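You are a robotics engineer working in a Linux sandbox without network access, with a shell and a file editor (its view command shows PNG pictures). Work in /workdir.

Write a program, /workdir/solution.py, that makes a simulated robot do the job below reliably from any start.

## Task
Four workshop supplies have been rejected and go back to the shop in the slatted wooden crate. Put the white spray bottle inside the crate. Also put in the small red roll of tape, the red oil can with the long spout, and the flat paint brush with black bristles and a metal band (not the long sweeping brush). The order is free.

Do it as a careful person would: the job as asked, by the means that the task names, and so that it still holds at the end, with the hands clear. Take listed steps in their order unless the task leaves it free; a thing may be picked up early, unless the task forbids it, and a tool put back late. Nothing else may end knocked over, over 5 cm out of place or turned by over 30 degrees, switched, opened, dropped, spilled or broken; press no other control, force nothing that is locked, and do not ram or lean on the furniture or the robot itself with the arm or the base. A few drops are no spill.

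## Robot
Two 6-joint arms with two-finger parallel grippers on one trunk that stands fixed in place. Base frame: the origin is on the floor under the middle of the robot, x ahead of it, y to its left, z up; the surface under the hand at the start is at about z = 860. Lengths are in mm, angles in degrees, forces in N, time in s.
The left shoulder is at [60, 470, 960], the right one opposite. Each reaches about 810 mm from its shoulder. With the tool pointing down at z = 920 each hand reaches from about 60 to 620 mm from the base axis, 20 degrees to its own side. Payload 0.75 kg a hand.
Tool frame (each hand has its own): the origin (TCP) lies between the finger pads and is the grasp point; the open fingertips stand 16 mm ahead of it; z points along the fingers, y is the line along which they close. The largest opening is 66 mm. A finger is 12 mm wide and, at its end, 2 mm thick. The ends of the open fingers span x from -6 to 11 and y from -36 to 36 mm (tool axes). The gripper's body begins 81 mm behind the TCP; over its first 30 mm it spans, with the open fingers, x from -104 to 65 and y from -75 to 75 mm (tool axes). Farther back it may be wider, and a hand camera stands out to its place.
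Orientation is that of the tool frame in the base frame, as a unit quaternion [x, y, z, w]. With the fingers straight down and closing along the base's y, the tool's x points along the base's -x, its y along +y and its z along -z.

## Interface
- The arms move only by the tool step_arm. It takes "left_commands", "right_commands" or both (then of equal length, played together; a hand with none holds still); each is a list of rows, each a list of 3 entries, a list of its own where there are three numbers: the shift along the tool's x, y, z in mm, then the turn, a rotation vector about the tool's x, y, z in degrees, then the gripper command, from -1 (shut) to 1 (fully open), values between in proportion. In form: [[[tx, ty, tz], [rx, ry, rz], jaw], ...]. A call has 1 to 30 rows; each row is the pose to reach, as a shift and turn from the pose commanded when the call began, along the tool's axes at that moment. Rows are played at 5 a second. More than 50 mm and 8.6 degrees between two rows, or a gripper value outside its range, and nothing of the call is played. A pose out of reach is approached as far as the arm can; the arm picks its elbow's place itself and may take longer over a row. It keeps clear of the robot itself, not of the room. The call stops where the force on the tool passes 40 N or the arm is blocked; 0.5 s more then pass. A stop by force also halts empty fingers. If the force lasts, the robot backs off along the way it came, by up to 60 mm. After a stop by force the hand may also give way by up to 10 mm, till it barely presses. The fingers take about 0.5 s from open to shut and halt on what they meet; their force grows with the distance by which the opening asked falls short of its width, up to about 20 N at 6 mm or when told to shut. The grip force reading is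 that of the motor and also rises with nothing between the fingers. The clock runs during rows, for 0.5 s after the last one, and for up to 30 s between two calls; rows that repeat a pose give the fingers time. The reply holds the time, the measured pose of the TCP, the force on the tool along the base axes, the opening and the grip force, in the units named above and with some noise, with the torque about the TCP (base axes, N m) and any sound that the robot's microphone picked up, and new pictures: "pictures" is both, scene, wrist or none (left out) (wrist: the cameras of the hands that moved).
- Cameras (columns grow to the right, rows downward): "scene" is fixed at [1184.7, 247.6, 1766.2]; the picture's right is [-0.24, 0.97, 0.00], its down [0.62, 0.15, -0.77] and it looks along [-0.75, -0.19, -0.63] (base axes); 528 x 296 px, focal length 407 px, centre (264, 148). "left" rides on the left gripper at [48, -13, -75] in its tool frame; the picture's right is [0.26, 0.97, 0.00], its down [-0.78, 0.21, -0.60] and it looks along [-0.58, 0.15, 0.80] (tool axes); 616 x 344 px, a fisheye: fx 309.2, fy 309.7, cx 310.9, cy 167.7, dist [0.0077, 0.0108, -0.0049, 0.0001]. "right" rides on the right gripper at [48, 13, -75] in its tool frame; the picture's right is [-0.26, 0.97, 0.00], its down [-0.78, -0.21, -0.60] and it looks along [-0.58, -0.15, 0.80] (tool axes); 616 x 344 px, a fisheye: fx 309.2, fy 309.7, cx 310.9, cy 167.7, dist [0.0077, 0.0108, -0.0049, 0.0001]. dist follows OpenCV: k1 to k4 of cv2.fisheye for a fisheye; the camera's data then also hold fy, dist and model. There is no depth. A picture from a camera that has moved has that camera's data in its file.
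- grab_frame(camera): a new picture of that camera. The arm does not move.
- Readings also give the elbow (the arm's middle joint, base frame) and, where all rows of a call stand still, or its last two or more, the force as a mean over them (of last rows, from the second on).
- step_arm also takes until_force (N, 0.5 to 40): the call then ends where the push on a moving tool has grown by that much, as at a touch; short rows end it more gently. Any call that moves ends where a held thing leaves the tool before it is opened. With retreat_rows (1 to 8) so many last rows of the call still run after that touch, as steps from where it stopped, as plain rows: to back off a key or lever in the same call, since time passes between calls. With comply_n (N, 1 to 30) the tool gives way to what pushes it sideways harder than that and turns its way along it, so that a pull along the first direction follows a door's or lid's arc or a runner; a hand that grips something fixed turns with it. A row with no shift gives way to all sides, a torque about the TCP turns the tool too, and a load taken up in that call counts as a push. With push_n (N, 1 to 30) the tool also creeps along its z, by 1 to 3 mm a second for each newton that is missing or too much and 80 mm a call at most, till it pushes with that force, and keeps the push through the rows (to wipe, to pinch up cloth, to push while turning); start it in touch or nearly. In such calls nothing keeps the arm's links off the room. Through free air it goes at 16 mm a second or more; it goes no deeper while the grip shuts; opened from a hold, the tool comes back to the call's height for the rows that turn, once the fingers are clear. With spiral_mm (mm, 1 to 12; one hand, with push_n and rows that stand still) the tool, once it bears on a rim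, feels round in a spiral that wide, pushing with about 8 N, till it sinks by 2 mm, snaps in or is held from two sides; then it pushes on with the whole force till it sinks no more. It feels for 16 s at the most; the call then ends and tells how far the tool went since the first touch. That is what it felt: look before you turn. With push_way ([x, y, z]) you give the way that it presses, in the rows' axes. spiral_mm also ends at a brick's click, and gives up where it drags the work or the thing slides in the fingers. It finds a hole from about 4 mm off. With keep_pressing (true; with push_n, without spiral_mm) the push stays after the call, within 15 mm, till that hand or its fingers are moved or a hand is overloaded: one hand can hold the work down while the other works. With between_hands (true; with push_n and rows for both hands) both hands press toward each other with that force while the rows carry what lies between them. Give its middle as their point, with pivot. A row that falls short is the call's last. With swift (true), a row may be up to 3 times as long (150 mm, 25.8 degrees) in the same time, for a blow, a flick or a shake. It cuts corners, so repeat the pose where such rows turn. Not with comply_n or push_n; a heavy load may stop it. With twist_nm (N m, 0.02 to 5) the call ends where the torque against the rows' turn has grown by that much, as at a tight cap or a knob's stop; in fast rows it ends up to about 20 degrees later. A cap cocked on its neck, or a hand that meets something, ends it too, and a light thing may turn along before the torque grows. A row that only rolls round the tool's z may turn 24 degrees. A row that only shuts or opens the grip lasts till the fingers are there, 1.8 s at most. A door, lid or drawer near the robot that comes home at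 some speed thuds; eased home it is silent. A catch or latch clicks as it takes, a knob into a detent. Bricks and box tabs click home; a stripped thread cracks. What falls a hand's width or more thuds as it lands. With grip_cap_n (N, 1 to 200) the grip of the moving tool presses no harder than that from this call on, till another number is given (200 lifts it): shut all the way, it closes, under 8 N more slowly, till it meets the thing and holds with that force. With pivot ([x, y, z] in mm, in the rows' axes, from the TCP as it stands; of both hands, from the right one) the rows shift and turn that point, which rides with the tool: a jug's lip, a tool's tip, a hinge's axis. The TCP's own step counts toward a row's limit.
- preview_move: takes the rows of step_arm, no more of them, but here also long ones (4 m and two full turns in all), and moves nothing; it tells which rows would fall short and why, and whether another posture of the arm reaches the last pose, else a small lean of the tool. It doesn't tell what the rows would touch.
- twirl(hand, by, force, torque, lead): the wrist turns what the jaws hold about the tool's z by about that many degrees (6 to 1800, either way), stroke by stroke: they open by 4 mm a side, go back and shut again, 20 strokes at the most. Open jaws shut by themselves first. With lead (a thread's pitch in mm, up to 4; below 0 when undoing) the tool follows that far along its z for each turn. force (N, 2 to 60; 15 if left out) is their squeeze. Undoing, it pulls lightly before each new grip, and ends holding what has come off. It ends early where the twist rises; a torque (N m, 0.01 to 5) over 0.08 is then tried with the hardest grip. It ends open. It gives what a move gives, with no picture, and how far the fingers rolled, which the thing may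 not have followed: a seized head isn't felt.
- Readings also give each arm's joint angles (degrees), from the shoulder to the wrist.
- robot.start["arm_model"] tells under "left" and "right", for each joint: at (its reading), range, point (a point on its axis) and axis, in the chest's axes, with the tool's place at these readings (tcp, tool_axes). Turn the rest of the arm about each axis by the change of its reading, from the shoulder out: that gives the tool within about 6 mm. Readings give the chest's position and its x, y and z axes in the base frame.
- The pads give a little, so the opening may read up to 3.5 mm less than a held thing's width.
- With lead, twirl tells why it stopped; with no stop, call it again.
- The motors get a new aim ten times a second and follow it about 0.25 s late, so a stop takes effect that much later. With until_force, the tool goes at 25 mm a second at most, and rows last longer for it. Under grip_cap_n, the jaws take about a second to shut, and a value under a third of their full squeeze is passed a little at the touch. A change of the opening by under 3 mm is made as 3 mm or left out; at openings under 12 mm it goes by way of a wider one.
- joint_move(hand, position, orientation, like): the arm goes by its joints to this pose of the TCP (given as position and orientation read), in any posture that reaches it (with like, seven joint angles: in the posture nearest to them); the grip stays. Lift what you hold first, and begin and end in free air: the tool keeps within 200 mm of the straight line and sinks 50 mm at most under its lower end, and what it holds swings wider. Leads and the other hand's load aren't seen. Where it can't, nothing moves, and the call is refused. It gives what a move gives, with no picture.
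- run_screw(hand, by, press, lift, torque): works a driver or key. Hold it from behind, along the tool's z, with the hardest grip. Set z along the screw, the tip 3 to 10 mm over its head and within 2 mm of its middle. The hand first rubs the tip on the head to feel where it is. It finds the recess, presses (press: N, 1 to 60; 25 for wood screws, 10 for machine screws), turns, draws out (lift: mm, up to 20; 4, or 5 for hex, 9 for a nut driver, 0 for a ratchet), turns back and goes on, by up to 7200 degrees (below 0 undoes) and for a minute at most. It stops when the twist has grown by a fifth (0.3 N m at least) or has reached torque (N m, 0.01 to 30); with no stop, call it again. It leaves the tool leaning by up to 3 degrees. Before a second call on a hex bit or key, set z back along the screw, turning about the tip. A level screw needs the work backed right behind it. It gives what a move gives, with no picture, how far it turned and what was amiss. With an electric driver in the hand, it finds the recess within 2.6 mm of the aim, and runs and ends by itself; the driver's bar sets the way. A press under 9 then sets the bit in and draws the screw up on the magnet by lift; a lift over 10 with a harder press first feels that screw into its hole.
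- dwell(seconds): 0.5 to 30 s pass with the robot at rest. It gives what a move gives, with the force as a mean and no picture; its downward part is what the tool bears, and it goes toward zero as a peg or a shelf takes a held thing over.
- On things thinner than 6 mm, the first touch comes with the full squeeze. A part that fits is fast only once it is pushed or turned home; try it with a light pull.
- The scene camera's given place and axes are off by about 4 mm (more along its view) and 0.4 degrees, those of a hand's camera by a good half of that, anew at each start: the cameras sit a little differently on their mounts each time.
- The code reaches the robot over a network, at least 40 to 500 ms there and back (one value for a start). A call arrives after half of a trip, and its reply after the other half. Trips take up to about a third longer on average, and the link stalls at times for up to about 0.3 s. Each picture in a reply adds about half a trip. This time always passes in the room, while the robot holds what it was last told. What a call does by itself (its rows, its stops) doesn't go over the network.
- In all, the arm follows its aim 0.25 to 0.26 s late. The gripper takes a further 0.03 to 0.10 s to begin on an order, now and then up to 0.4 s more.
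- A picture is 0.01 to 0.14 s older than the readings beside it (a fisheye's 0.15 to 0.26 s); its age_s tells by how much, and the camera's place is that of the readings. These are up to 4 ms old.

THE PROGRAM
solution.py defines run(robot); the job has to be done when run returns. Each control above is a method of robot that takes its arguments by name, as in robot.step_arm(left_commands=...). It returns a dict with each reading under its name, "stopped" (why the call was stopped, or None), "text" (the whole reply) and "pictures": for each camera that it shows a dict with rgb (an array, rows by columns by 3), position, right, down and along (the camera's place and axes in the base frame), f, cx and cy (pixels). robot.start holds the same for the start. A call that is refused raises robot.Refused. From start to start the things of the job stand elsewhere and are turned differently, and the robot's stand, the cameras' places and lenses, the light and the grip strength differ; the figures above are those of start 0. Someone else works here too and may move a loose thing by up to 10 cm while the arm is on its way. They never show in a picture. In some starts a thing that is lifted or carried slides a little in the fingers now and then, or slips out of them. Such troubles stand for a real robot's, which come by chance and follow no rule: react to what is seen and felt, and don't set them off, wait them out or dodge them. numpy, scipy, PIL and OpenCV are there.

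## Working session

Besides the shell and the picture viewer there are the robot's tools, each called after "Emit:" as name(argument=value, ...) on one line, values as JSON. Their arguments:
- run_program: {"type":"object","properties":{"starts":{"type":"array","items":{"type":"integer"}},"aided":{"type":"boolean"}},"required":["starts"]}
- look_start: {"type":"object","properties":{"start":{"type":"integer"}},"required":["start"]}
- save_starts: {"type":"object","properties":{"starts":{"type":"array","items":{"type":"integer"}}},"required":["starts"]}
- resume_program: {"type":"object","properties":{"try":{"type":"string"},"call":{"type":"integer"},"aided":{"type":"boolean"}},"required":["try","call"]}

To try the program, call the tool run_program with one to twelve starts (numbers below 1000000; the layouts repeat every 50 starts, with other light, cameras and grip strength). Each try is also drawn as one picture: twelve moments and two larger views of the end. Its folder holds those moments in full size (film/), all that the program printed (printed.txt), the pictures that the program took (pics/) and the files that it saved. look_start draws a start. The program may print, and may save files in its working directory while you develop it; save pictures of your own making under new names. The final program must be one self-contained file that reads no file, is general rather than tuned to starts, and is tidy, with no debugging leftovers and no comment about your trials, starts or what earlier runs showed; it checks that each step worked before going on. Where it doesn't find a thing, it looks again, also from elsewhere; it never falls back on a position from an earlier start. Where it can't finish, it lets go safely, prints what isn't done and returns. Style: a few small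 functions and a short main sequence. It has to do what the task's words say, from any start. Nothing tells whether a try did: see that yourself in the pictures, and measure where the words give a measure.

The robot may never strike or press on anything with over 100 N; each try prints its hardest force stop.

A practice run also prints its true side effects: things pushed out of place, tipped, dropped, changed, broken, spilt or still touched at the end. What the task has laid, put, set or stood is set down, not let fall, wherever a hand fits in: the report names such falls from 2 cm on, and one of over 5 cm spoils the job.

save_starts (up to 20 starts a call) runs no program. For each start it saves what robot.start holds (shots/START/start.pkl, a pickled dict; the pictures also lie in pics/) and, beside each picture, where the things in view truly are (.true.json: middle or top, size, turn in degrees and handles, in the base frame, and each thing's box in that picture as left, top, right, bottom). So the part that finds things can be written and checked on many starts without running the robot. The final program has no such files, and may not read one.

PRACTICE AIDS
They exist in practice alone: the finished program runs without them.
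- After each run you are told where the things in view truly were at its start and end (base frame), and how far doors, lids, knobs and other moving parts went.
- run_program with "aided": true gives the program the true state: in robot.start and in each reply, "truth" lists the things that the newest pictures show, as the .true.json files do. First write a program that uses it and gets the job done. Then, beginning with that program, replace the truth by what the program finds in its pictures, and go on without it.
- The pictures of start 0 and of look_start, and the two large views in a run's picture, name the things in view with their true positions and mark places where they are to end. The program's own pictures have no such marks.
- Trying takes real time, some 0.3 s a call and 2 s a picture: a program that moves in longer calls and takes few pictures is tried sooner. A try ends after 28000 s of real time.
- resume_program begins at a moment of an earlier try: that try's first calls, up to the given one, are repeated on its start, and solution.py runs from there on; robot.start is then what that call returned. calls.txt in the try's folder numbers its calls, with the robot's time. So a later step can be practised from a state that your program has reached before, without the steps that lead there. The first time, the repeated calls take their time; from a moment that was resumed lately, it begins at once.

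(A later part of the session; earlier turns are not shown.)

View /workdir/view/l1.png

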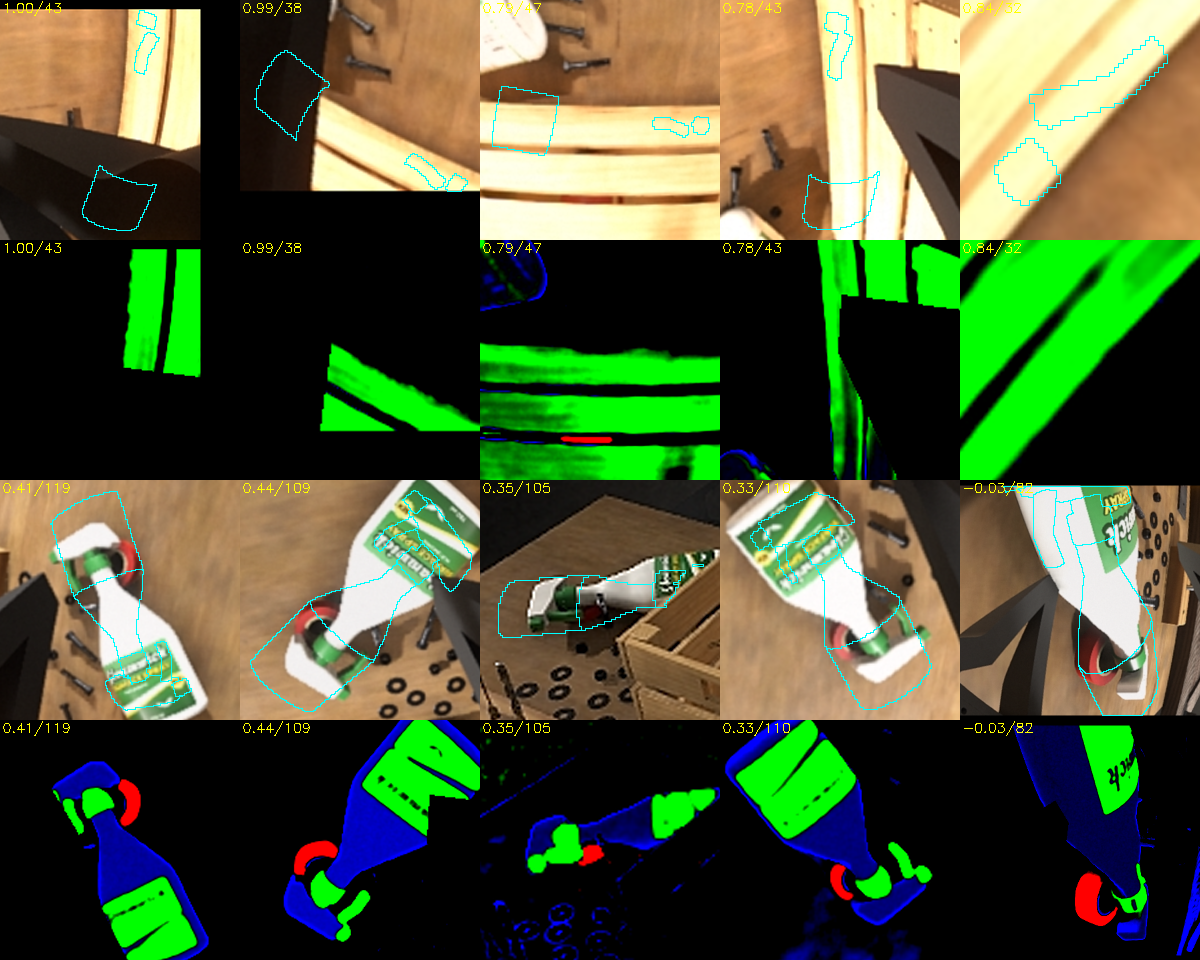

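```bash
cd /workdir && ls src dev && wc -l src/* && cat src/10_geom.py src/20_shapes.py src/30_camera.py
```

```text
dev:
aid.py
aid2.py
an1.py
an2.py
ba.py
ba2.py
ba3.py
ba4.py
ba5.py
ba6.py
ba7.py
base0.py
cs.py
drop.py
ds.py
ds2.py
ds3.py
ds4.py
e1.py
e2.py
e3.py
e4.py
e5.py
e6.py
f1.py
f2.py
f3.py
f4.py
f5.py
f6.py
fm.py
fr.py
fr2.py
kin0.py
l1.py
l2.py
l3.py
l4.py
l5.py
l6.py
lg.sh
lib0.py
mk.sh
new35.py
o1.py
o2.py
o3.py
plan1.py
plan10.py
plan11.py
plan2.py
plan3.py
plan4.py
plan5.py
plan6.py
plan7.py
plan8.py
plan9.py
rep.sh
replay.py
rp2.py
sh.py
stops.py
t1.py
t2.py
t3.py
tour.py
tour2.py
tour3.py
vis0.py
vis1.py
vis2.py
vis3.py
vis4.py
vis5.py

src:
10_geom.py
20_shapes.py
30_camera.py
35_find.py
40_plan.py
50_arm.py
60_job.py
   87 src/10_geom.py
   74 src/20_shapes.py
   95 src/30_camera.py
  216 src/35_find.py
  234 src/40_plan.py
  112 src/50_arm.py
  245 src/60_job.py
 1063 total
from collections import namedtuple
from contextlib import suppress
from functools import cached_property

import cv2
import numpy as np
from scipy.linalg import block_diag
from scipy.ndimage import gaussian_filter, map_coordinates
from scipy.optimize import differential_evolution, least_squares, minimize
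from scipy.spatial import cKDTree
from scipy.spatial.transform import Rotation

BENCH, FLOOR, RIM = 860.0, 872.0, 1070.0
UPPER_ARM, FOREARM, HAND = 305.9, 300.0, 200.0
SHOULDERS = {"left": (60.0, 470.0, 960.0), "right": (60.0, -470.0, 960.0)}
COLOURS = ["red", "not red", "bare", "green", "white", "pale", "grey", "black", "any"]
COLOUR_WEIGHTS = np.array([1, 0.5, 0.5, 3, 0.5, 0.15, 0.7, 0.5, 0])
inv = np.linalg.inv


def shift(x=0.0, y=0.0, z=0.0):
    offset = np.stack(np.broadcast_arrays(x, y, z), -1)
    pose = np.tile(np.eye(4), offset.shape[:-1] + (1, 1))
    pose[..., :3, 3] = offset
    return pose


def turn(axis, degrees):
    i, j = {"x": (1, 2), "y": (2, 0), "z": (0, 1)}[axis]
    angle = np.radians(degrees)
    pose = np.tile(np.eye(4), np.shape(angle) + (1, 1))
    pose[..., i, i] = pose[..., j, j] = np.cos(angle)
    pose[..., j, i], pose[..., i, j] = np.sin(angle), -np.sin(angle)
    return pose


def moved(pose, points):
    return points @ np.swapaxes(pose[..., :3, :3], -1, -2) + pose[..., None, :3, 3]


def apart(first, second):
    """The level distance between two points."""
    return np.hypot(first[0] - second[0], first[1] - second[1])


def nudge(values):
    """Poses from rows of a shift and a rotation vector in degrees."""
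    pose = shift(values[..., 0], values[..., 1], values[..., 2])
    pose[..., :3, :3] = Rotation.from_rotvec(values[..., 3:], degrees=True).as_matrix()
    return pose


def between(start, goal, count):
    """Poses that shift and turn evenly from one pose to another."""
    step = inv(start) @ goal
    return start @ nudge(np.linspace(0, np.r_[step[:3, 3], Rotation.from_matrix(step[:3, :3]).as_rotvec(degrees=True)], count))


def heading(pose):
    return np.degrees(np.arctan2(pose[..., 1, 0], pose[..., 0, 0]))


def toppled(pose):
    return pose is not None and pose[2, 2] < 0.7


def to_forearm(base, waist, shoulder, elbow):
    return base @ turn("z", waist) @ turn("y", shoulder) @ shift(z=UPPER_ARM) @ turn("y", elbow)


def to_tool(base, joints):
    waist, shoulder, elbow, twist, bend, roll = np.moveaxis(joints, -1, 0)
    wrist = to_forearm(base, waist, shoulder, elbow) @ shift(z=FOREARM)
    return wrist @ turn("z", twist) @ turn("y", bend) @ turn("z", roll) @ shift(z=HAND)


def to_joints(base, tool):
    """Joint angles for a tool pose. A pose out of reach gives a negative elbow angle."""
    x, y, z = np.moveaxis((tool[..., :3, 3] - HAND * tool[..., :3, 2] - base[:3, 3]) @ base[:3, :3], -1, 0)
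    cosine = (x * x + y * y + z * z - UPPER_ARM ** 2 - FOREARM ** 2) / (2 * UPPER_ARM * FOREARM)
    elbow = np.arccos(np.clip(cosine, -1, 1)) - np.maximum(cosine - 1, 0)
    shoulder = np.arctan2(np.hypot(x, y), z) - np.arctan2(FOREARM * np.sin(elbow), UPPER_ARM + FOREARM * np.cos(elbow))
    arm = np.degrees([np.arctan2(y, x), shoulder, elbow])
    m = np.swapaxes(to_forearm(base, *arm)[..., :3, :3], -1, -2) @ tool[..., :3, :3]
    wrist = np.degrees([np.arctan2(m[..., 1, 2], m[..., 0, 2]), np.arccos(np.clip(m[..., 2, 2], -1, 1)),
                        np.arctan2(m[..., 2, 1], -m[..., 2, 0])])
    return np.stack([*arm, *wrist], -1)


Grip = namedtuple("Grip", "point width opening facings leans spin penalty slant depth", defaults=[0, 0, 0, 8])


def lathe(colour, *levels):
    """Pieces between rings, each ring given as height, half length and half width."""
    angles = np.linspace(0, 2 * np.pi, 16, endpoint=False)
    rings = [np.c_[a * np.cos(angles), b * np.sin(angles), np.full(16, z)] for z, a, b in levels]
    return [(colour, low, high) for low, high in zip(rings, rings[1:])]


def strip(colour, *sections):
    """Pieces between upright rectangles, each given as x and z of two ends and a half width."""
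    frames = [np.array([(x0, -w, z0), (x0, w, z0), (x1, w, z1), (x1, -w, z1)], float) for x0, z0, x1, z1, w in sections]
    return [(colour, first, second) for first, second in zip(frames, frames[1:])]


class Thing:
    """A thing to fetch: its shape about its foot, how it may be gripped, and where it is now."""

    def __init__(self, name, pieces, mark, grips, side_grips=(), rolls=(), tilt=0):
        self.name, self.mark, self.grips, self.side_grips = name, COLOURS.index(mark), grips, side_grips
        self.tilt, self.tall, self.round = tilt, bool(side_grips), grips[0].spin == 180
        self.colours = np.array([COLOURS.index(colour) for colour, _, _ in pieces])
        self.pieces = np.array([np.resize(np.r_[first, second], (32, 3)) for _, first, second in pieces])
        low, high = np.concatenate([ends for colour, *ends in pieces if colour != "bare"], axis=1)
        self.solid = thinned(np.concatenate([*np.linspace(low, high, 7), self.pieces.mean(1)]), 5)
        self.points = thinned(np.r_[low, high], 14)
        marked = self.pieces[self.colours == self.mark]
        self.middle = np.append(np.average(marked.mean(1), 0, np.ptp(marked, axis=1).prod(1)), 1)
        self.rests = [np.eye(4)] + [shift(z=self.solid[:, 1].max()) @ turn("x", 90) @ turn("z", roll) for roll in rolls]
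        self.pose, self.seen, self.packed, self.tries, self.skew = None, False, False, 0, np.eye(4)

    def body(self):
        return moved(self.pose, self.solid)


def thinned(points, spacing):
    return points[np.unique(np.round(points / spacing), axis=0, return_index=True)[1]]


def make_things():
    tape = (lathe("bare", (0, 39, 39), (0, 31, 31)) + lathe("red", (0, 31, 31), (19, 31, 31), (19, 20, 20))
            + lathe("not red", (19, 20, 20), (19, 0, 0)))
    brush = (strip("red", (-110, 4, -110, 13, 5), (-100, 3, -100, 14, 12), (-80, 3, -80, 14, 14), (-55, 3, -55, 14, 11),
                   (-28, 3, -28, 14, 9), (-14, 3, -14, 14, 12), (4, 2, 4, 15, 21), (20, 2, 20, 15, 23))
             + strip("grey", (20, 0, 20, 17, 24), (39, 0, 39, 17, 24), (58, 0, 58, 17, 24))
             + strip("black", (58, 1, 58, 16, 24), (84, 2, 84, 15, 25), (110, 4, 110, 13, 25)))
    can = (lathe("red", (0, 39, 39), (33, 39, 39), (66, 39, 39), (92, 18, 18))
           + lathe("not red", (92, 19.5, 19.5), (108, 19.5, 19.5), (109, 8, 8), (128, 8, 8))
           + strip("any", (-4, 128, 4, 128, 4), (-12, 147, -5, 151, 4), (-28, 165, -24, 171, 4), (-52, 177, -50, 183, 3),
                   (-75, 181, -75, 186, 3), (-98, 181, -98, 185, 2), (-121, 181, -121, 184, 2))
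           + strip("red", (19, 102, 19, 105, 7), (52, 97, 54, 100, 7), (61, 88, 64, 89, 7), (61, 60, 64, 60, 7),
                   (61, 33, 64, 31, 7), (39, 24, 39, 21, 7))
           + strip("grey", (8, 123, 8, 125, 6), (34, 126, 34, 128, 6), (59, 115, 60, 117, 6)))
    bottle = (lathe("pale", (0, 52, 29), (35, 52, 29), (70, 52, 29), (105, 52, 29))
              + lathe("white", (105, 52, 29), (128, 41, 25), (150, 28, 20), (174, 15, 15), (202, 15, 15))
              + lathe("green", (202, 16.5, 16.5), (224, 16.5, 16.5), (225, 11, 11), (235, 11, 11))
              + strip("white", (-45, 247, -44, 270, 13), (-12, 236, -10, 268, 13), (20, 234, 27, 265, 13),
                      (36, 223, 37, 254, 13), (43, 223, 44, 228, 13))
              + strip("green", (-59, 251, -59, 266, 7), (-45, 251, -45, 266, 7))
              + strip("green", (-40, 245, -32, 243, 6), (-49, 218, -43, 218, 6), (-47, 198, -41, 198, 6)))
    sideways = {180: (65, 90), 0: (-90, -65)}
    return [Thing("paint brush", brush, "red", [Grip((-34, 0, 14), 22, 48, (0, 180), (0, 30)),
                                                Grip((-82, 0, 14), 29, 54, (0, 180), (0, 30), 0, 0.05)], tilt=8),
            Thing("roll of tape", tape, "red", [Grip((0, 24, 15), 14, 40, (0, 180), (0, 25), 180)]),
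            Thing("oil can", can, "red", [Grip((0, 0, 103), 39, 66, (180,), (12, 20), 30),
                                          Grip((0, 0, 103), 39, 66, (180,), (20, 45), 13),
                                          Grip((-5, 0, 140), 8, 40, (180,), (-20, 45), 0, 0.15)],
                  [Grip((-6, 0, 144), 8, 40, (facing,), leans, 110, slant=-23, depth=4)
                   for facing, leans in sideways.items()], rolls=(0, 60, 120, 180)),
            Thing("spray bottle", bottle, "green", [Grip((0, 0, 246), 26, 66, (0, 180), (45, 60))],
                  [Grip((0, 0, 184), 30, 56, (90, 270), leans, depth=2) for leans in sideways.values()], rolls=(0, 180))]


FINGER_OUTLINES = [[(0, 96), (226, 68), (228, 104), (116, 344), (0, 344)],
                   [(408, 112), (560, 210), (622, 220), (622, 344), (414, 344), (388, 145)]]


def camera_pose(picture):
    pose = shift(*picture["position"])
    pose[:3, :3] = Rotation.from_matrix(np.c_[picture["right"], picture["down"], picture["along"]]).as_matrix()
    return pose


class View:
    """A picture and where it was taken from: by an arm's hand camera with the fingers open, or by the scene camera."""

    def __init__(self, picture, arm=None):
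        self.rgb, self.arm, self.pose = np.ascontiguousarray(picture["rgb"], np.uint8), arm, camera_pose(picture)
        self.focal = np.array([picture["f"], picture.get("fy", picture["f"])])
        self.centre = np.array([picture["cx"], picture["cy"]])
        self.angles = np.linspace(0, np.pi if arm else 1.4, 1000)
        self.radii = np.tan(self.angles)
        self.clear = np.ones(self.rgb.shape[:2], np.uint8)
        if arm:
            self.radii = self.angles * np.polyval([*picture["dist"][::-1], 1], np.minimum(self.angles, 1.3) ** 2)
            self.joints = to_joints(arm.stand, self.pose @ inv(arm.mount))
            self.place()
            for outline in FINGER_OUTLINES:
                cv2.fillPoly(self.clear, [np.array([(u if arm.side == "left" else 621 - u, v) for u, v in outline])], 0)

    def place(self):
        """Takes the camera's pose from the arm's present calibration."""
        self.pose = self.arm.camera(self.joints)

    @cached_property
    def maps(self):
        return colour_maps(self)

    def pixels(self, points):
        local = (points - self.pose[:3, 3]) @ self.pose[:3, :3]
        across = np.hypot(local[..., 0], local[..., 1]) + 1e-9
        radius = np.interp(np.arctan2(across, local[..., 2]), self.angles, self.radii)
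        return self.centre + self.focal * local[..., :2] * (radius / across)[..., None]

    def rays(self, pixels):
        """Unit directions in the camera's own axes."""
        flat = (pixels - self.centre) / self.focal
        radius = np.linalg.norm(flat, axis=-1, keepdims=True) + 1e-9
        angle = np.interp(radius, self.radii, self.angles)
        return np.concatenate([flat / radius * np.sin(angle), np.cos(angle)], -1)


def features(view):
    grey = cv2.resize(cv2.cvtColor(view.rgb, cv2.COLOR_RGB2GRAY), None, fx=2, fy=2, interpolation=cv2.INTER_CUBIC)
    mask = cv2.erode(cv2.resize(view.clear, None, fx=2, fy=2), np.ones((13, 13)))
    keys, marks = cv2.SIFT_create(1500, contrastThreshold=0.012).detectAndCompute(grey, mask)
    return view.rays(np.array([key.pt for key in keys]) / 2 - 0.25), np.sqrt(marks / marks.sum(1, keepdims=True))


def matches(views):
    """For each feature seen twice: the two views' numbers and its ray in each."""
    found, numbers, rays = [features(view) for view in views], [], []
    for i, j in zip(*np.triu_indices(len(views), 1)):
        unlike = np.sqrt(np.maximum(2 - 2 * found[i][1] @ found[j][1].T, 0))
        best, (nearest, second) = unlike.argmin(1), np.partition(unlike, 1, axis=1)[:, :2].T
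        sure = (nearest < 0.78 * second) & (unlike.argmin(0)[best] == np.arange(len(best)))
        numbers += [(i, j)] * sure.sum()
        rays.append(np.stack([found[i][0][sure], found[j][0][best[sure]]], 1))
    return np.array(numbers), np.concatenate(rays)


def calibrate(arm, views):
    """Finds the arm's joint offsets and its camera's seat so that the views agree. Gives the points that they agree on."""
    numbers, rays = matches(views)
    joints = np.array([view.joints for view in views])

    def sightlines(guess):
        arm.offsets, arm.seat = guess[:6] * (0, 0.5, 0.5, 2.5, 2.5, 2.5), nudge(guess[6:] * (1.5, 1.5, 3, 0.25, 0.25, 0.25))
        poses = arm.camera(joints)[numbers]
        return *np.einsum("nkij,nkj->kni", poses[..., :3, :3], rays), poses[:, 0, :3, 3], poses[:, 1, :3, 3] - poses[:, 0, :3, 3]

    def misfits(guess):
        first, second, _, between = sightlines(guess)
        normal = np.cross(between, first + second)
        return views[0].focal[0] * ((first - second) * normal).sum(1) / np.linalg.norm(normal, axis=1)

    guess = np.zeros(12)
    for scale in (20, 12, 8, 5, 3, 2, 1.5, 1, 0.7, 0.7, 0.5, 0.5):
        weights = 0.5 / scale / (1 + (misfits(guess) / scale) ** 2)
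        guess = least_squares(lambda v: np.r_[misfits(v) * weights, v], guess, max_nfev=3).x
    first, second, eyes, between = sightlines(guess)
    for view in views:
        view.place()
    normal = np.cross(first, second)
    points = eyes + first * ((np.cross(between, second) * normal).sum(1) / (normal * normal).sum(1))[:, None]
    return points[(np.abs(misfits(guess)) < 0.7) & (np.linalg.norm(normal, axis=1) > 0.25)]
```

```bash
cd /workdir && cat src/35_find.py
```

```text
def placed(spots, height=BENCH):
    """Poses from rows of x, y and yaw."""
    return shift(spots[..., 0], spots[..., 1], height) @ turn("z", spots[..., 2])


def climb(score, spot, spread, rounds=14):
    """Random search about a spot, narrowing as it goes. Gives the best score and its spot."""
    random = np.random.default_rng(0)
    for scale in np.geomspace(1, 0.04, rounds):
        tries = spot + np.r_[np.zeros((1, len(spot))), random.normal(size=(31, len(spot)))] * spread * scale
        scores = score(tries)
        spot = tries[scores.argmax()]
    return scores.max(), spot


def blurred(image, spread):
    return cv2.GaussianBlur(image, (0, 0), spread)


def edge_map(view, blur):
    """The direction of the edge at each pixel, doubled, as a complex number no longer than 1."""
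    image = blurred(np.log(view.rgb + np.float32(12)), 0.7)
    slope = cv2.Sobel(image, -1, 0, 1) - 1j * cv2.Sobel(image, -1, 1, 0)
    edges = (slope ** 2).sum(-1) / ((np.abs(slope) ** 2).sum(-1) + 0.4) * cv2.erode(view.clear, np.ones((7, 7)))
    return gaussian_filter(edges, blur)


def rim_score(views, maps, crates, count):
    """For each pose of the crate: how well the edges of its rim lie along edges in the views."""
    along = np.linspace(-0.88, 0.88, count)[:, None]
    lines = [(x, 0, RIM - BENCH) + along * (0, 150, 0) for x in (-200, -191, 191, 200)]
    lines += [(0, y, RIM - BENCH) + along * (200, 0, 0) for y in (-150, -141, 141, 150)]
    points, total = moved(crates[:, None], np.array(lines)), 0
    for view, edges in zip(views, maps):
        pixels = view.pixels(points)
        heading = np.gradient(pixels @ (1, 1j), axis=-1)
        found = map_coordinates(edges, [pixels[..., 1], pixels[..., 0]], order=1)
        total += (found * heading.conj() / heading).real.mean((1, 2))
    return total


def find_crate(views, points):
    """The crate's pose in the views, with the bench's level from its rim and from those points that lie on the bench."""
    def score(tries, maps, count):
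        crates = shift(z=RIM) @ nudge(tries) @ shift(z=BENCH - RIM)
        heights = moved(inv(crates), low)[..., 2]
        return (rim_score(views, maps, crates, count) + 0.5 * np.mean(1 / (1 + (heights - 1) ** 2 / 9), axis=1)
                - ((tries[:, 2:5] / (6, 0.6, 0.6)) ** 2).sum(1) * 0.02)

    low = points[(np.abs(points[:, 2] - BENCH) < 15) & (points[:, 0] < 650)]
    low = low[::len(low) // 200 + 1]
    soft, sharp = [edge_map(view, 2) for view in views], [edge_map(view, 0) for view in views]
    grid = np.mgrid[270:640:12, -190:170:12, 0:1, 0:1, 0:1, -24:25:4].reshape(6, -1).T.astype(float)
    best = grid[np.argsort(-np.concatenate([score(part, soft, 3) for part in np.array_split(grid, 10)]))[:8]]
    best = [climb(lambda tries: score(tries, sharp, 8), spot, (8, 8, 4, 0.4, 0.4, 1.5))[1] for spot in best]
    spot = max(best, key=lambda spot: score(spot[None], sharp, 30))
    total, spot = climb(lambda tries: score(tries, sharp, 30), spot, (3, 3, 2, 0.3, 0.3, 0.5), 40)
    return total, shift(z=RIM) @ nudge(spot) @ shift(z=BENCH - RIM)


def crate_offset(view, crate):
    """The shift and turn about its middle by which the crate seems displaced in one view, as x, y and yaw."""
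    def score(tries):
        return rim_score([view], edges, crate @ placed(tries, 0), 20)

    edges = [edge_map(view, 0.5)]
    grid = np.mgrid[-112:113:4, -112:113:4, 0:1].reshape(3, -1).T.astype(float)
    crate_offset.info = np.r_[score(grid).max(), score(np.zeros((1, 3)))]  # DEV
    return climb(score, grid[score(grid).argmax()], (3, 3, 1))[1]


def colour_maps(view):
    """For each of COLOURS how well each pixel agrees with it, from -1 to 1. Colours are judged against the wood's."""
    image = blurred(np.float32(view.rgb), 0.7) + 6
    r, g, b = np.moveaxis(image, -1, 0)
    wood = np.median(np.r_[image[(r > 1.14 * g) & (g > 1.14 * b) & (view.clear > 0)], [(140, 106, 74)] * 200], axis=0)
    r, g, b = np.moveaxis(np.log(image / wood), -1, 0)
    tint, cool = r - g + 0.45 * (b - g), b - r
    red, green = (tint - 0.22) / 0.12, (-tint - 0.13) / 0.08
    grey = np.minimum((cool - 0.2 * g - 0.22) / 0.12, -red)
    white = np.min([(cool - 0.17) / 0.1, (g + 0.1) / 0.2, -green], axis=0)
    black = np.minimum((cool - 0.6 * g - 0.45) / 0.2, -red)
    maps = np.clip([red, -red, -red, green, white, np.maximum(white, green), grey, black, 0 * r], -1, 1)
    return (maps * view.clear).astype(np.float16)


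def hidden(crate, eye, points):
    """Which of the points lie behind a wall of the crate, seen from the eye."""
    to_rim = np.clip((RIM - points[..., 2:]) / np.maximum(eye[2] - points[..., 2:], 1), 0, 1)
    inside = depth_inside(crate, np.linspace(points, points + to_rim * (eye - points), 8)) > -4
    return inside.any(0) & ~inside.all(0)


def find_dark(views, crate):
    """Points just above the bench that look grey or black from all sides: small parts, and the floor beyond the edge."""
    grid = np.moveaxis(np.mgrid[130:700:5, -750:750:5, BENCH + 7:BENCH + 60:16], 0, -1)
    votes = voters = 0
    for view in views:
        pixels = np.moveaxis(view.pixels(grid), -1, 0)[::-1]
        grey = np.maximum(view.maps[COLOURS.index("grey")], view.maps[COLOURS.index("black")]).astype(float)
        sees = map_coordinates(view.clear, pixels, order=0) * ~hidden(crate, view.pose[:3, 3], grid)
        votes, voters = votes + sees * map_coordinates(grey, pixels, order=1), voters + sees
    filled = (voters > 2) & (votes > 0.5 * voters)
    wide = cv2.dilate(cv2.erode(np.uint8(filled.any(2)), np.ones((5, 5))), np.ones((11, 11)))
    filled[wide > 0, 1:] = False
    return grid[filled]


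def finer(image):
    return cv2.resize(np.float32(image), None, fx=4, fy=4)


def likeness(views, crate, level):
    """How well the views' patterns agree on a level grid of points, made four times as fine."""
    total = squares = voters = 0
    for view in views:
        pixels = finer(view.pixels(level))
        sees = cv2.remap(view.clear, pixels, None, cv2.INTER_NEAREST) * finer(~hidden(crate, view.pose[:3, 3], level)).round()
        pattern = np.log(cv2.remap(view.rgb, pixels, None, cv2.INTER_LINEAR).sum(-1, np.float32) + 36)
        pattern -= blurred(pattern, 2)
        pattern *= sees / np.sqrt(blurred(pattern ** 2, 2.5) + 4e-4)
        total, squares, voters = total + pattern, squares + pattern ** 2, voters + sees
    return blurred(total ** 2 - squares, 2) / (blurred(voters ** 2 - voters, 2) + 3)


def find_raised(views, crate):
    """Points on top of broad things of any colour: the views agree there, and not on the bench below."""
    levels = np.mgrid[180:740:10, -800:800:10, BENCH - 3:BENCH + 80:4].transpose(3, 1, 2, 0)
    scores = np.array([likeness(views, crate, level) for level in levels])
    tops = np.dstack([finer(levels[0, ..., :2]), levels[scores.argmax(0), 0, 0, 2]])
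    found = (scores.max(0) > np.maximum(scores[:5].max(0) + 0.08, 0.25)) & (depth_inside(crate, tops) < -30)
    _, labels, stats, _ = cv2.connectedComponentsWithStats(np.uint8(found))
    return thinned(tops[(stats[labels, cv2.CC_STAT_AREA] > 200) & (cv2.erode(np.uint8(found), np.ones((4, 4))) > 0)], 5)


def find_clutter(views, crate, bodies):
    """Points of whatever else lies on the bench."""
    points = np.r_[find_dark(views, crate), find_raised(views, crate)]
    beside = cloud(body * (1, 1, 0) for body in bodies).query(points * (1, 1, 0))[0]
    return points[(beside > 16) & (depth_inside(crate, points) < -20)]


class Finder:
    """Finds one thing by drawing its shape into views and comparing the colours."""

    def __init__(self, thing, crate):
        self.thing, self.crate = thing, crate

    def drawn(self, view, pose):
        """The pixels that the thing would cover at this pose: their colours' numbers, rows and columns."""
        corners, eye = moved(pose, self.thing.pieces), view.pose[:3, 3]
        centres, outlines = corners.mean(1), view.pixels(corners)
        low = np.maximum(outlines.min((0, 1)), 0).astype(int)
        size = np.minimum(outlines.max((0, 1)) + 2, view.clear.shape[::-1]).astype(int) - low
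        canvas = np.zeros(np.maximum(size[::-1], 0), np.uint8)
        if canvas.size:
            outlines = np.int32((outlines - low) * 8)
            inks = (self.thing.colours + 1) * ~hidden(self.crate, eye, centres)
            for piece in np.argsort(-np.linalg.norm(centres - eye, axis=1).round(), kind="stable"):
                cv2.fillConvexPoly(canvas, cv2.convexHull(outlines[piece]), int(inks[piece]), shift=3)
        rows, columns = np.nonzero(canvas)
        return canvas[rows, columns] - 1, rows + low[1], columns + low[0]

    def agreement(self, view, pose):
        """In square mm, the area of the thing that agrees with the view less that which doesn't, and all its area in sight."""
        colours, rows, columns = self.drawn(view, pose)
        scale = np.sum((pose @ self.thing.middle - view.pose[:, 3]) ** 2) / view.focal.prod()
        weights = scale * COLOUR_WEIGHTS[colours] * view.clear[rows, columns]
        return max(weights @ view.maps[colours, rows, columns], -0.2 * weights.sum()), weights.sum()

    def fit(self, views, pose):
        return sum(self.agreement(view, pose)[0] for view in views)

    def sightings(self, views, pose):
        """Those of the views that plainly show the thing at this pose."""
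        agreements = [self.agreement(view, pose) for view in views]
        return [view for view, (fit, area) in zip(views, agreements) if fit > max(0.45 * area, 900)]

    def swung(self, pose, degrees):
        """The pose turned about the upright through the thing's axis, half way along it."""
        x, y, _, _ = pose @ (0, 0, self.thing.solid[:, 2].mean(), 1)
        return shift(x, y) @ turn("z", degrees) @ shift(-x, -y) @ pose

    def refine(self, views, pose, step):
        def at(v):
            return shift(v[0], v[1]) @ self.swung(pose, v[2] * (not self.thing.round))

        options = dict(initial_simplex=(np.eye(4, 3) - 0.25) * step, xatol=step / 15, fatol=np.inf, maxfev=70)
        return at(minimize(lambda v: -self.fit(views, at(v)), np.zeros(3), method="Nelder-Mead", options=options).x)

    def blobs(self, view, rest):
        """For each blob of the thing's telling colour: where it lies, and the thing's poses there at every turn."""
        x, y, height, _ = rest @ self.thing.middle
        _, _, stats, centres = cv2.connectedComponentsWithStats((view.maps[self.thing.mark] > 0).astype(np.uint8))
        for ray in view.rays(centres[1:][stats[1:, cv2.CC_STAT_AREA] > 20]) @ view.pose[:3, :3].T:
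            spot = view.pose[:3, 3] + ray * (BENCH + height - view.pose[2, 3]) / min(ray[2], -0.01)
            spot[2] = FLOOR if depth_inside(self.crate, spot) > 0 else BENCH
            yield spot, shift(*spot) @ turn("z", np.arange(0, 360, 20)) @ shift(-x, -y) @ rest

    def find(self, views, rests, allowed, guesses):
        """The pose that fits the views best with the thing's mark at an allowed place, and the views that show it there."""
        def fit(pose):
            return self.fit(views, pose) * (1 - 0.15 * toppled(pose)) if allowed(pose @ self.thing.middle) else -np.inf

        poses = list(guesses)
        for rest in rests:
            rough = [max(turned, key=lambda pose: self.fit([view], pose))
                     for view in views for spot, turned in self.blobs(view, rest) if allowed(spot)]
            rough = [self.refine(views, pose, 16) for pose in sorted(rough, key=fit)[-3:]]
            for best in sorted(rough, key=fit)[-1:]:
                poses += [max(self.swung(best, side + np.arange(-90, 90, 10)), key=fit) for side in (0, 180)]
        poses = [self.refine(self.sightings(views, pose) or views, pose, 6) for pose in poses]
        pose = max(poses, key=fit, default=None)
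        return pose, self.sightings(views, pose) if poses and fit(pose) > -np.inf else []
```

```bash
cd /workdir && cat src/40_plan.py src/50_arm.py
```

```text
JOINT_LOW = np.array([-120, -85, 16, -150, 20, -163])
JOINT_HIGH = np.array([120, 75, 158, 150, 121, 163])
WIDEST, STANDOFF, BENT = 66.0, 50.0, 60.0
STIFFNESS = np.array([9, 9, 5, 1.5, 1.5, 0.8]) * 1e-4
INNER_HALVES = np.array([191, 141])
CRATE_BOXES = np.array([[(195.5, 0, 105), (4.5, 150, 105)], [(0, 145.5, 105), (200, 4.5, 105)],
                        [(179, 129, 105), (12, 12, 105)]])
FINGER_BALLS = np.array([(0, 1, 12, 5), (0, 3, -3, 7), (0, 6, -20, 11), (-11, 8, -38, 10), (11, 8, -38, 10),
                         (-19, 9, -56, 11), (19, 9, -56, 11), (0, 9, -68, 17)], float)
HAND_BALLS = np.array([(x, y, -92, 15) for x in (-8, 8) for y in (-62, -37, -12, 12, 37, 62)]
                      + [(54, 0, -84, 16), (30, 0, -92, 15), (0, 0, -122, 33), (0, 0, -160, 30), (0, 0, -200, 32),
                         (-50, 0, -124, 18), (-84, 0, -116, 30)], float)
FOREARM_BALLS = np.array([(0, 0, z, 30 if 120 < z < 210 else 24) for z in range(0, 300, 18)], float)


Plan = namedtuple("Plan", "cost grip hold spot release info")


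def crate_distance(crate, points):
    folded = np.abs((points - crate[:3, 3]) @ crate[:3, :3])
    beyond = np.abs(folded[..., None, :] - CRATE_BOXES[:, 0]) - CRATE_BOXES[:, 1]
    return (np.linalg.norm(np.maximum(beyond, 0), axis=-1) + np.minimum(beyond.max(-1), 0)).min(-1)


def depth_inside(crate, points):
    return (INNER_HALVES - np.abs((points - crate[:3, 3]) @ crate[:3, :2])).min(-1)


def cloud(points):
    return cKDTree(np.concatenate([np.zeros((1, 3)), *points]))


class Space:
    """What one arm has to keep clear of: the crate, and other bodies given as points."""

    def __init__(self, base, crate, bodies):
        self.base, self.crate, self.tree = base, crate, cloud(bodies)

    def distance(self, points):
        nearest = self.tree.query(points, distance_upper_bound=70)[0]
        return np.minimum(crate_distance(self.crate, points), np.minimum(nearest, 3 * (nearest - 12)))

    def gaps(self, joints, opening):
        """How far each ball of the hand and the forearm is from touching something."""
        finger = FINGER_BALLS + (0, opening / 2, 0, 0)
        hand = np.r_[finger, finger * (1, -1, 1, 1), HAND_BALLS]
        centres = np.concatenate([moved(to_tool(self.base, joints), hand[:, :3]),
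                                  moved(to_forearm(self.base, *joints[:, :3].T), FOREARM_BALLS[:, :3])], 1)
        gaps = self.distance(centres) - np.r_[hand[:, 3], FOREARM_BALLS[:, 3]]
        own = np.linalg.norm(centres[:, len(hand):] - centres[:, len(hand) - 1, None], axis=-1) - 35
        return np.c_[gaps, own.min(1), centres[:, 2 * len(finger):, 2].min(1) - BENCH - 30]


def strain(joints):
    """Degrees beyond the comfortable range of each joint."""
    beyond = np.maximum(joints - JOINT_HIGH, 0) + np.maximum(JOINT_LOW - joints, 0)
    beyond[..., 2] += np.maximum(36 - joints[..., 2], 0) ** 2 / 150
    return beyond


def crowding(gaps):
    return np.exp(-np.clip(gaps, -40, None) / 10)


def hold_of(grip, facing, lean, spin):
    """The tool's pose in the thing's frame, with the pads at the grip's point."""
    x, y, z = grip.point
    pads = shift(x, 0, z) @ turn("y", grip.slant) @ turn("z", spin) @ shift(y=y)
    return pads @ turn("z", facing) @ turn("y", 180 - lean) @ shift(z=-grip.depth)


def rising(thing, spot, count):
    """Poses of a toppled thing as it is raised on its bottom edge until it hangs upright just above a spot."""
    yaw, tilt, roll = Rotation.from_matrix(thing.pose[:3, :3]).as_euler("ZXZ", degrees=True)
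    swing, way = (heading(spot) - yaw - roll + 180) % 360 - 180, spot - thing.pose
    for share in np.linspace(0, 1, count):
        pose = shift(*(thing.pose + share ** 2 * way).T[3, :2]) @ turn("z", yaw + share * swing)
        pose = pose @ turn("x", (1 - share) * tilt) @ turn("z", roll)
        yield shift(z=BENCH + 16 * share - moved(pose, thing.points[thing.points[:, 2] < 5])[..., 2].min(-1)) @ pose


def plan_with(grip, thing, space, kept, source, then):
    """The hold and the spot that leave the most room at both ends of a carry.

    Without a source only the crate's end counts. Given the next hold, the spot is on the bench, to take hold anew.
    """
    def unpack(v):
        facing, lean, spin, x, y, yaw, drop, tilt = v
        facing = np.take(grip.facings, facing.astype(int))
        if then is None:
            spot = space.crate @ shift(150 * x, 100 * y, FLOOR - BENCH) @ turn("z", 130 * yaw - spin - facing)
        else:
            x, y = (160 * x, 160 * y) if toppled(source) else (50 * x - 50, 60 * y)
            spot = shift(source[0, 3] + x, source[1, 3] + y, BENCH) @ turn("z", 180 * yaw)
        fall = np.maximum(drop, -moved(turn("y", tilt), thing.points)[..., 2].min(-1))
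        return hold_of(grip, facing, lean, spin), spot, spot @ shift(z=fall) @ turn("y", tilt)

    def terms(v):
        hold, spot, release = unpack(v)
        hands = [(release @ hold, grip.width + 20), (shift(z=50) @ release @ hold, WIDEST)]
        for pose in ([] if source is None else [source @ hold]) + ([] if then is None else [spot @ then]):
            hands += [(pose, grip.opening), (pose @ shift(z=-STANDOFF), WIDEST)]
        way = list(rising(thing, spot, 6))[1:-1] if toppled(source) else []
        hands += [(pose @ hold, grip.width) for pose in way]
        joints = np.array([to_joints(space.base, pose) for pose, _ in hands])
        gaps = [space.gaps(angles, opening).min(1) for angles, (_, opening) in zip(joints, hands)]
        laid = np.concatenate([moved(spot, thing.points)] + [moved(pose, thing.points[::3]) for pose in [release, *way]], 1)
        inside = depth_inside(space.crate, laid).min(1) * (1 if then is None else -1)
        gaps.append(np.minimum(space.distance(laid).min(1), inside))
        gaps.append(2 * np.maximum(kept.query(laid, distance_upper_bound=40)[0].min(1) - 12, 0))
        aloft = sum(strain(to_joints(space.base, shift(z=210) @ pose)).sum(1) for pose, _ in hands[::2])
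        return np.array(gaps), strain(joints).sum((0, 2)) + 0.02 * aloft * thing.tall, np.abs(joints[::2, :, 5]).sum(0), (release - spot)[:, 2, 3]

    def cost(v):
        gaps, strained, roll, fall = terms(v)
        return (crowding(gaps).sum(0) + 0.2 * strained + 0.01 * fall + 0.0001 * roll
                + thing.tall * 0.0003 * np.abs(v[2]) + toppled(source) * 0.1 * np.hypot(v[3], v[4]) + grip.penalty)

    bounds = [(0, len(grip.facings) - 0.01), grip.leans, (-grip.spin, grip.spin), (-1, 1), (-1, 1), (-1, 1),
              (0, 0 if thing.tall else 14), (-thing.tilt, thing.tilt)]
    best = differential_evolution(cost, bounds, vectorized=True, updating="deferred", popsize=16, maxiter=60,
                                  recombination=0.95, polish=False, seed=0)
    return Plan(best.fun, grip, *unpack(best.x), (best.x, [a[..., 0] for a in terms(best.x[:, None])]))


def choose(thing, space, kept=(), source=None, then=None):
    grips = thing.side_grips if toppled(source) else thing.grips
    return min((plan_with(grip, thing, space, cloud(kept), source, then) for grip in grips), key=lambda plan: plan.cost)


def settle(path, blocks, gradient, top):
    """The step that balances the springs between the knots of a path against the pull on each knot.

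    Given the knot where the arm is straightest, shoulder and elbow are made to turn the same way about it:
    turned against each other in a nearly straight arm, their friction reads as a large force.
    """
    legs = np.diff(np.eye(len(path)), axis=0)
    rest = 0.3 * np.sign(np.arange(len(legs)) + 0.5 - top)[:, None]
    straight = (np.abs(legs) @ path[:, 2:3] < 2 * BENT) * (0, 1, 1, 0, 0, 0) * (top > 0)
    step, tight, stretch = np.zeros_like(path), np.zeros(straight.shape), np.kron(legs, np.eye(6))
    for _ in range(6 if top else 1):
        springs = stretch.T * (STIFFNESS + tight).ravel() @ stretch + block_diag(*blocks)
        pull = legs.T @ (tight * rest - (STIFFNESS + tight) * (legs @ path)) - gradient
        step[1:-1] = np.linalg.solve(springs[6:-6, 6:-6], pull[1:-1].ravel()).reshape(-1, 6)
        tight = np.maximum(tight, straight * (legs @ (path + step) / rest < 1))
    return step


def relax(path, residuals, rounds, sliding, top=0):
    """Gauss-Newton on the inner knots of a joint path. Unless sliding, the knots keep their places along it."""
    probes = np.r_[np.zeros((1, 6)), 0.1 * np.eye(6)]
    for _ in range(rounds):
        values = residuals((path + probes[:, None]).reshape(-1, 6)).reshape(7, len(path), -1)
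        slopes = np.moveaxis(values[1:] - values[0], 0, 1) / 0.1
        ahead = np.gradient(path, axis=0) * STIFFNESS
        ahead *= (not sliding) / np.linalg.norm(ahead + 1e-12, axis=1, keepdims=True)
        blocks = slopes @ np.swapaxes(slopes, 1, 2) + ahead[:, :, None] * ahead[:, None] + 2e-4 * np.eye(6)
        step = settle(path, blocks, (slopes @ values[0][..., None])[..., 0], top)
        path = path + 0.7 * step / np.maximum(1, np.abs(step).max(1, keepdims=True) / 4)
    return path


def resample(points, count, lengths):
    along = np.r_[0, np.cumsum(lengths + 1e-6)]
    return np.array([np.interp(np.linspace(0, along[-1], count), along, column) for column in points.T]).T


def travel(base, path):
    """Length of each leg of a joint path in mm, with a degree of the tool's turn counted as 4 mm."""
    poses = to_tool(base, path)
    legs = inv(poses[:-1]) @ poses[1:]
    return np.hypot(np.linalg.norm(legs[:, :3, 3], axis=1), 4 * np.degrees(Rotation.from_matrix(legs[:, :3, :3]).magnitude()))


def raised(base, pose, height):
    """The posture with the tool so much higher, and just so much nearer that the shoulder turns back."""
    low = to_joints(base, pose)
    nearer = -np.arange(height / 3)
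    highs = to_joints(base, shift(nearer * np.cos(np.radians(low[0])), nearer * np.sin(np.radians(low[0])), height) @ pose)
    return highs[np.argmax((highs[:, 1] < low[1] - 0.6) | (highs[:, 2] > BENT))]


def swaying(thing, tool, hold):
    """Points of a carried thing, half of them as gripped and half as they would hang after turning in the pads."""
    pads = hold[:3, 3] + 8 * hold[:3, 2]
    gripped = tool @ inv(hold) @ shift(*pads)
    droop = np.degrees(np.arctan2(gripped[:, 2, 0], gripped[:, 2, 2])) if thing.tall else max(0, -pads[0] / 7)
    return np.concatenate([moved(gripped, thing.points[::2] - pads),
                           moved(gripped @ turn("y", droop), thing.points[1::2] - pads)], 1)


def arch(space, start, goal, opening, height, thing, hold):
    """A joint path that goes up to this height, over and down, eased away from obstacles, and its narrowest gap."""
    def comfort(joints):
        if not thing:
            return 0.3 * strain(joints)
        tipping = (to_tool(space.base, joints) @ inv(hold))[:, 2, :2]
        return np.c_[0.3 * strain(joints), tipping * ((1.0, 2.0) if thing.tall else (0.5, 0.4))]

    def gaps(joints):
        tool = to_tool(space.base, joints)
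        found = [space.gaps(joints, opening), tool[:, 2, 3] - BENCH - 30]
        if thing:
            points = swaying(thing, tool, hold)
            found += [space.distance(points), points[..., 2].min(1) - BENCH - 15]
        return np.column_stack(found)

    def off_line(joints):
        return np.c_[(to_tool(space.base, joints)[:, :3, 3] - np.tile(line, (7, 1))) * (0.02, 0.02, 0.04), comfort(joints)]

    corners = to_tool(space.base, np.array([start, start, goal, goal]))[:, :3, 3]
    corners[1:3, 2] = np.maximum(corners[1:3, 2], height)
    lengths = np.linalg.norm(np.diff(corners, axis=0), axis=1)
    count = int(8 + lengths.sum() / 30 + np.abs(goal - start).max() / 20)
    line = resample(corners, count, lengths)
    heavy = bool(thing and thing.tall)
    path = relax(np.linspace(start, goal, count), off_line, 25, True)
    path = relax(path, off_line, 12 * heavy, True, path[:, 2].argmin())
    for _ in range(4):
        path = resample(path, count, travel(space.base, path))
        path[1:-1] = (path[:-2] + 2 * path[1:-1] + path[2:]) / 4
        path = relax(path, lambda joints: np.c_[np.sqrt(crowding(gaps(joints))), comfort(joints)], 8, False, heavy * path[:, 2].argmin())
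    dense = resample(path, 4 * count, np.ones(count - 1))
    arch.info = dense, gaps(dense), comfort(dense)  # DEV
    return path, gaps(dense).min(), crowding(gaps(dense).min(1)).max() + 0.2 * strain(dense).sum(1).max()


def route(space, start, goal, opening, height, thing=None, hold=None):
    """The roomiest of several arches between two postures."""
    paths = [arch(space, start, goal, opening, height + extra, thing, hold) for extra in (0, 70, -70)]
    log("gaps", [round(p[1]) for p in paths])  # DEV
    return min(paths, key=lambda path: path[2])[0]


FRICTION = np.array([0.19, 0.3, 0.17, 0.2, 0.25, 0.25])
LONGEST_ROW = 33.0


def lag(path, load):
    """Degrees by which each joint trails its command along a path, through weight and through friction."""
    slopes = np.sin(np.radians(np.cumsum(path[1:, [1, 2, 4]], axis=1))) * (UPPER_ARM, FOREARM, HAND)
    levers = np.cumsum(slopes[:, ::-1], axis=1)[:, ::-1] / 500
    sag = np.zeros_like(path[1:])
    sag[:, [1, 2, 4]] = (levers - levers[:, 2:] * (0.75, 0.7, 0)) * (1.15, 0.8, 0.4) + load * levers * (0.6, 0.4, 1.2)
    return (FRICTION + 0.65 * np.abs(sag)) * np.tanh(np.diff(path, axis=0) / 0.15) - sag


class Mishap(Exception):
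    """A step did not work out."""


class Stopped(Mishap):
    """The robot cut a move short."""


class Arm:
    """One arm, moved along joint paths. Its joints are the read ones plus the offsets found by calibration."""

    def __init__(self, robot, side):
        self.robot, self.side = robot, side
        self.base = self.stand = shift(*SHOULDERS[side])
        self.offsets, self.trim, self.opening, self.load = np.zeros(6), np.zeros(6), WIDEST, 0.0
        self.read(robot.start)
        self.mount, self.seat = inv(self.reading) @ camera_pose(robot.start["pictures"][side]), np.eye(4)
        self.anchor()

    def read(self, reply):
        self.reading = shift(*reply[self.side + "_position"])
        self.reading[:3, :3] = Rotation.from_quat(reply[self.side + "_orientation"]).as_matrix()
        self.width, self.angles = reply[self.side + "_grip_width"], list(reply[self.side + "_joint angles"])
        return reply

    @property
    def joints(self):
        return to_joints(self.stand, self.reading) + self.offsets

    @property
    def pose(self):
        return to_tool(self.base, self.joints)

    def camera(self, read_joints):
        return to_tool(self.base, read_joints + self.offsets) @ self.mount @ self.seat

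    def look(self):
        self.read(self.robot.dwell(seconds=0.7))
        return View(self.robot.grab_frame(camera=self.side)["pictures"][self.side], self)

    def anchor(self):
        """Makes the present pose the commanded one, which the rows of later calls count from."""
        self.aim, self.trim = self.reading, np.zeros(6)
        self.read(self.robot.joint_move(hand=self.side, position=self.aim[:3, 3].tolist(), like=self.angles,
                                        orientation=Rotation.from_matrix(self.aim[:3, :3]).as_quat().tolist()))

    def play(self, aims):
        for first in range(0, len(aims), 20):
            steps = inv(self.aim) @ aims[first:first + 20]
            turns = Rotation.from_matrix(steps[:, :3, :3]).as_rotvec(degrees=True)
            rows = [[step[:3, 3].tolist(), rotation.tolist(), 2 * self.opening / WIDEST - 1]
                    for step, rotation in zip(steps, turns)]
            try:
                reply = self.read(self.robot.step_arm(**{self.side + "_commands": rows}))
            except self.robot.Refused as refusal:
                raise Stopped(refusal) from refusal
            self.aim = self.aim @ steps[-1]
            if reply["stopped"]:
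                self.aim = self.reading
                raise Stopped(reply["stopped"])
            if "out of reach" in reply["text"]:
                with suppress(self.robot.Refused):
                    self.anchor()

    def lead(self, path):
        """Plays a path's knots as rows, leading each joint by what friction and weight hold it back."""
        aims = np.r_[[to_joints(self.stand, self.aim)], path[1:] - self.offsets + lag(path, self.load) + self.trim]
        rows = np.ceil(travel(self.base, aims) / LONGEST_ROW + 1e-6)
        self.play(to_tool(self.stand, resample(aims, int(rows.sum()) + 1, rows)[1:]))
        self.miss = (self.pose - to_tool(self.base, path[-1]))[:3, 3]  # DEV
        self.trim = np.clip(0.8 * self.trim + 0.6 * (path[-1] - self.joints), -1, 1)

    def follow(self, path, pace=25, tries=5):
        """Goes along a joint path from its point nearest to the arm, pace mm a row, and takes it up again after a stop."""
        path = resample(np.array(path), 8 * len(path), np.ones(len(path) - 1))
        lengths = travel(self.base, path)
        path = resample(path, int(lengths.sum() / pace) + 3, lengths)
        for left in reversed(range(tries)):
            try:
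                return self.lead(path[np.abs(path[:-1] - self.joints).sum(1).argmin():])
            except Stopped:
                if not left or self.width < 4:
                    raise
                if travel(self.base, np.array([self.joints, path[-1]])) < 16:
                    return

    def slide(self, goal):
        """Moves the tool slowly and straight to a pose, giving up at the first stop."""
        self.follow(to_joints(self.base, between(self.pose, goal, 6)), 12, 1)

    def grip(self, opening):
        """Opens or shuts the fingers. Where they catch on what lies below, it tries again a little higher."""
        self.opening, aim = opening, self.aim
        for rise in (0, 2, 4):
            with suppress(Stopped):
                return self.play(np.array([shift(z=rise) @ aim] * 3))
        raise Stopped("the fingers are blocked")
```

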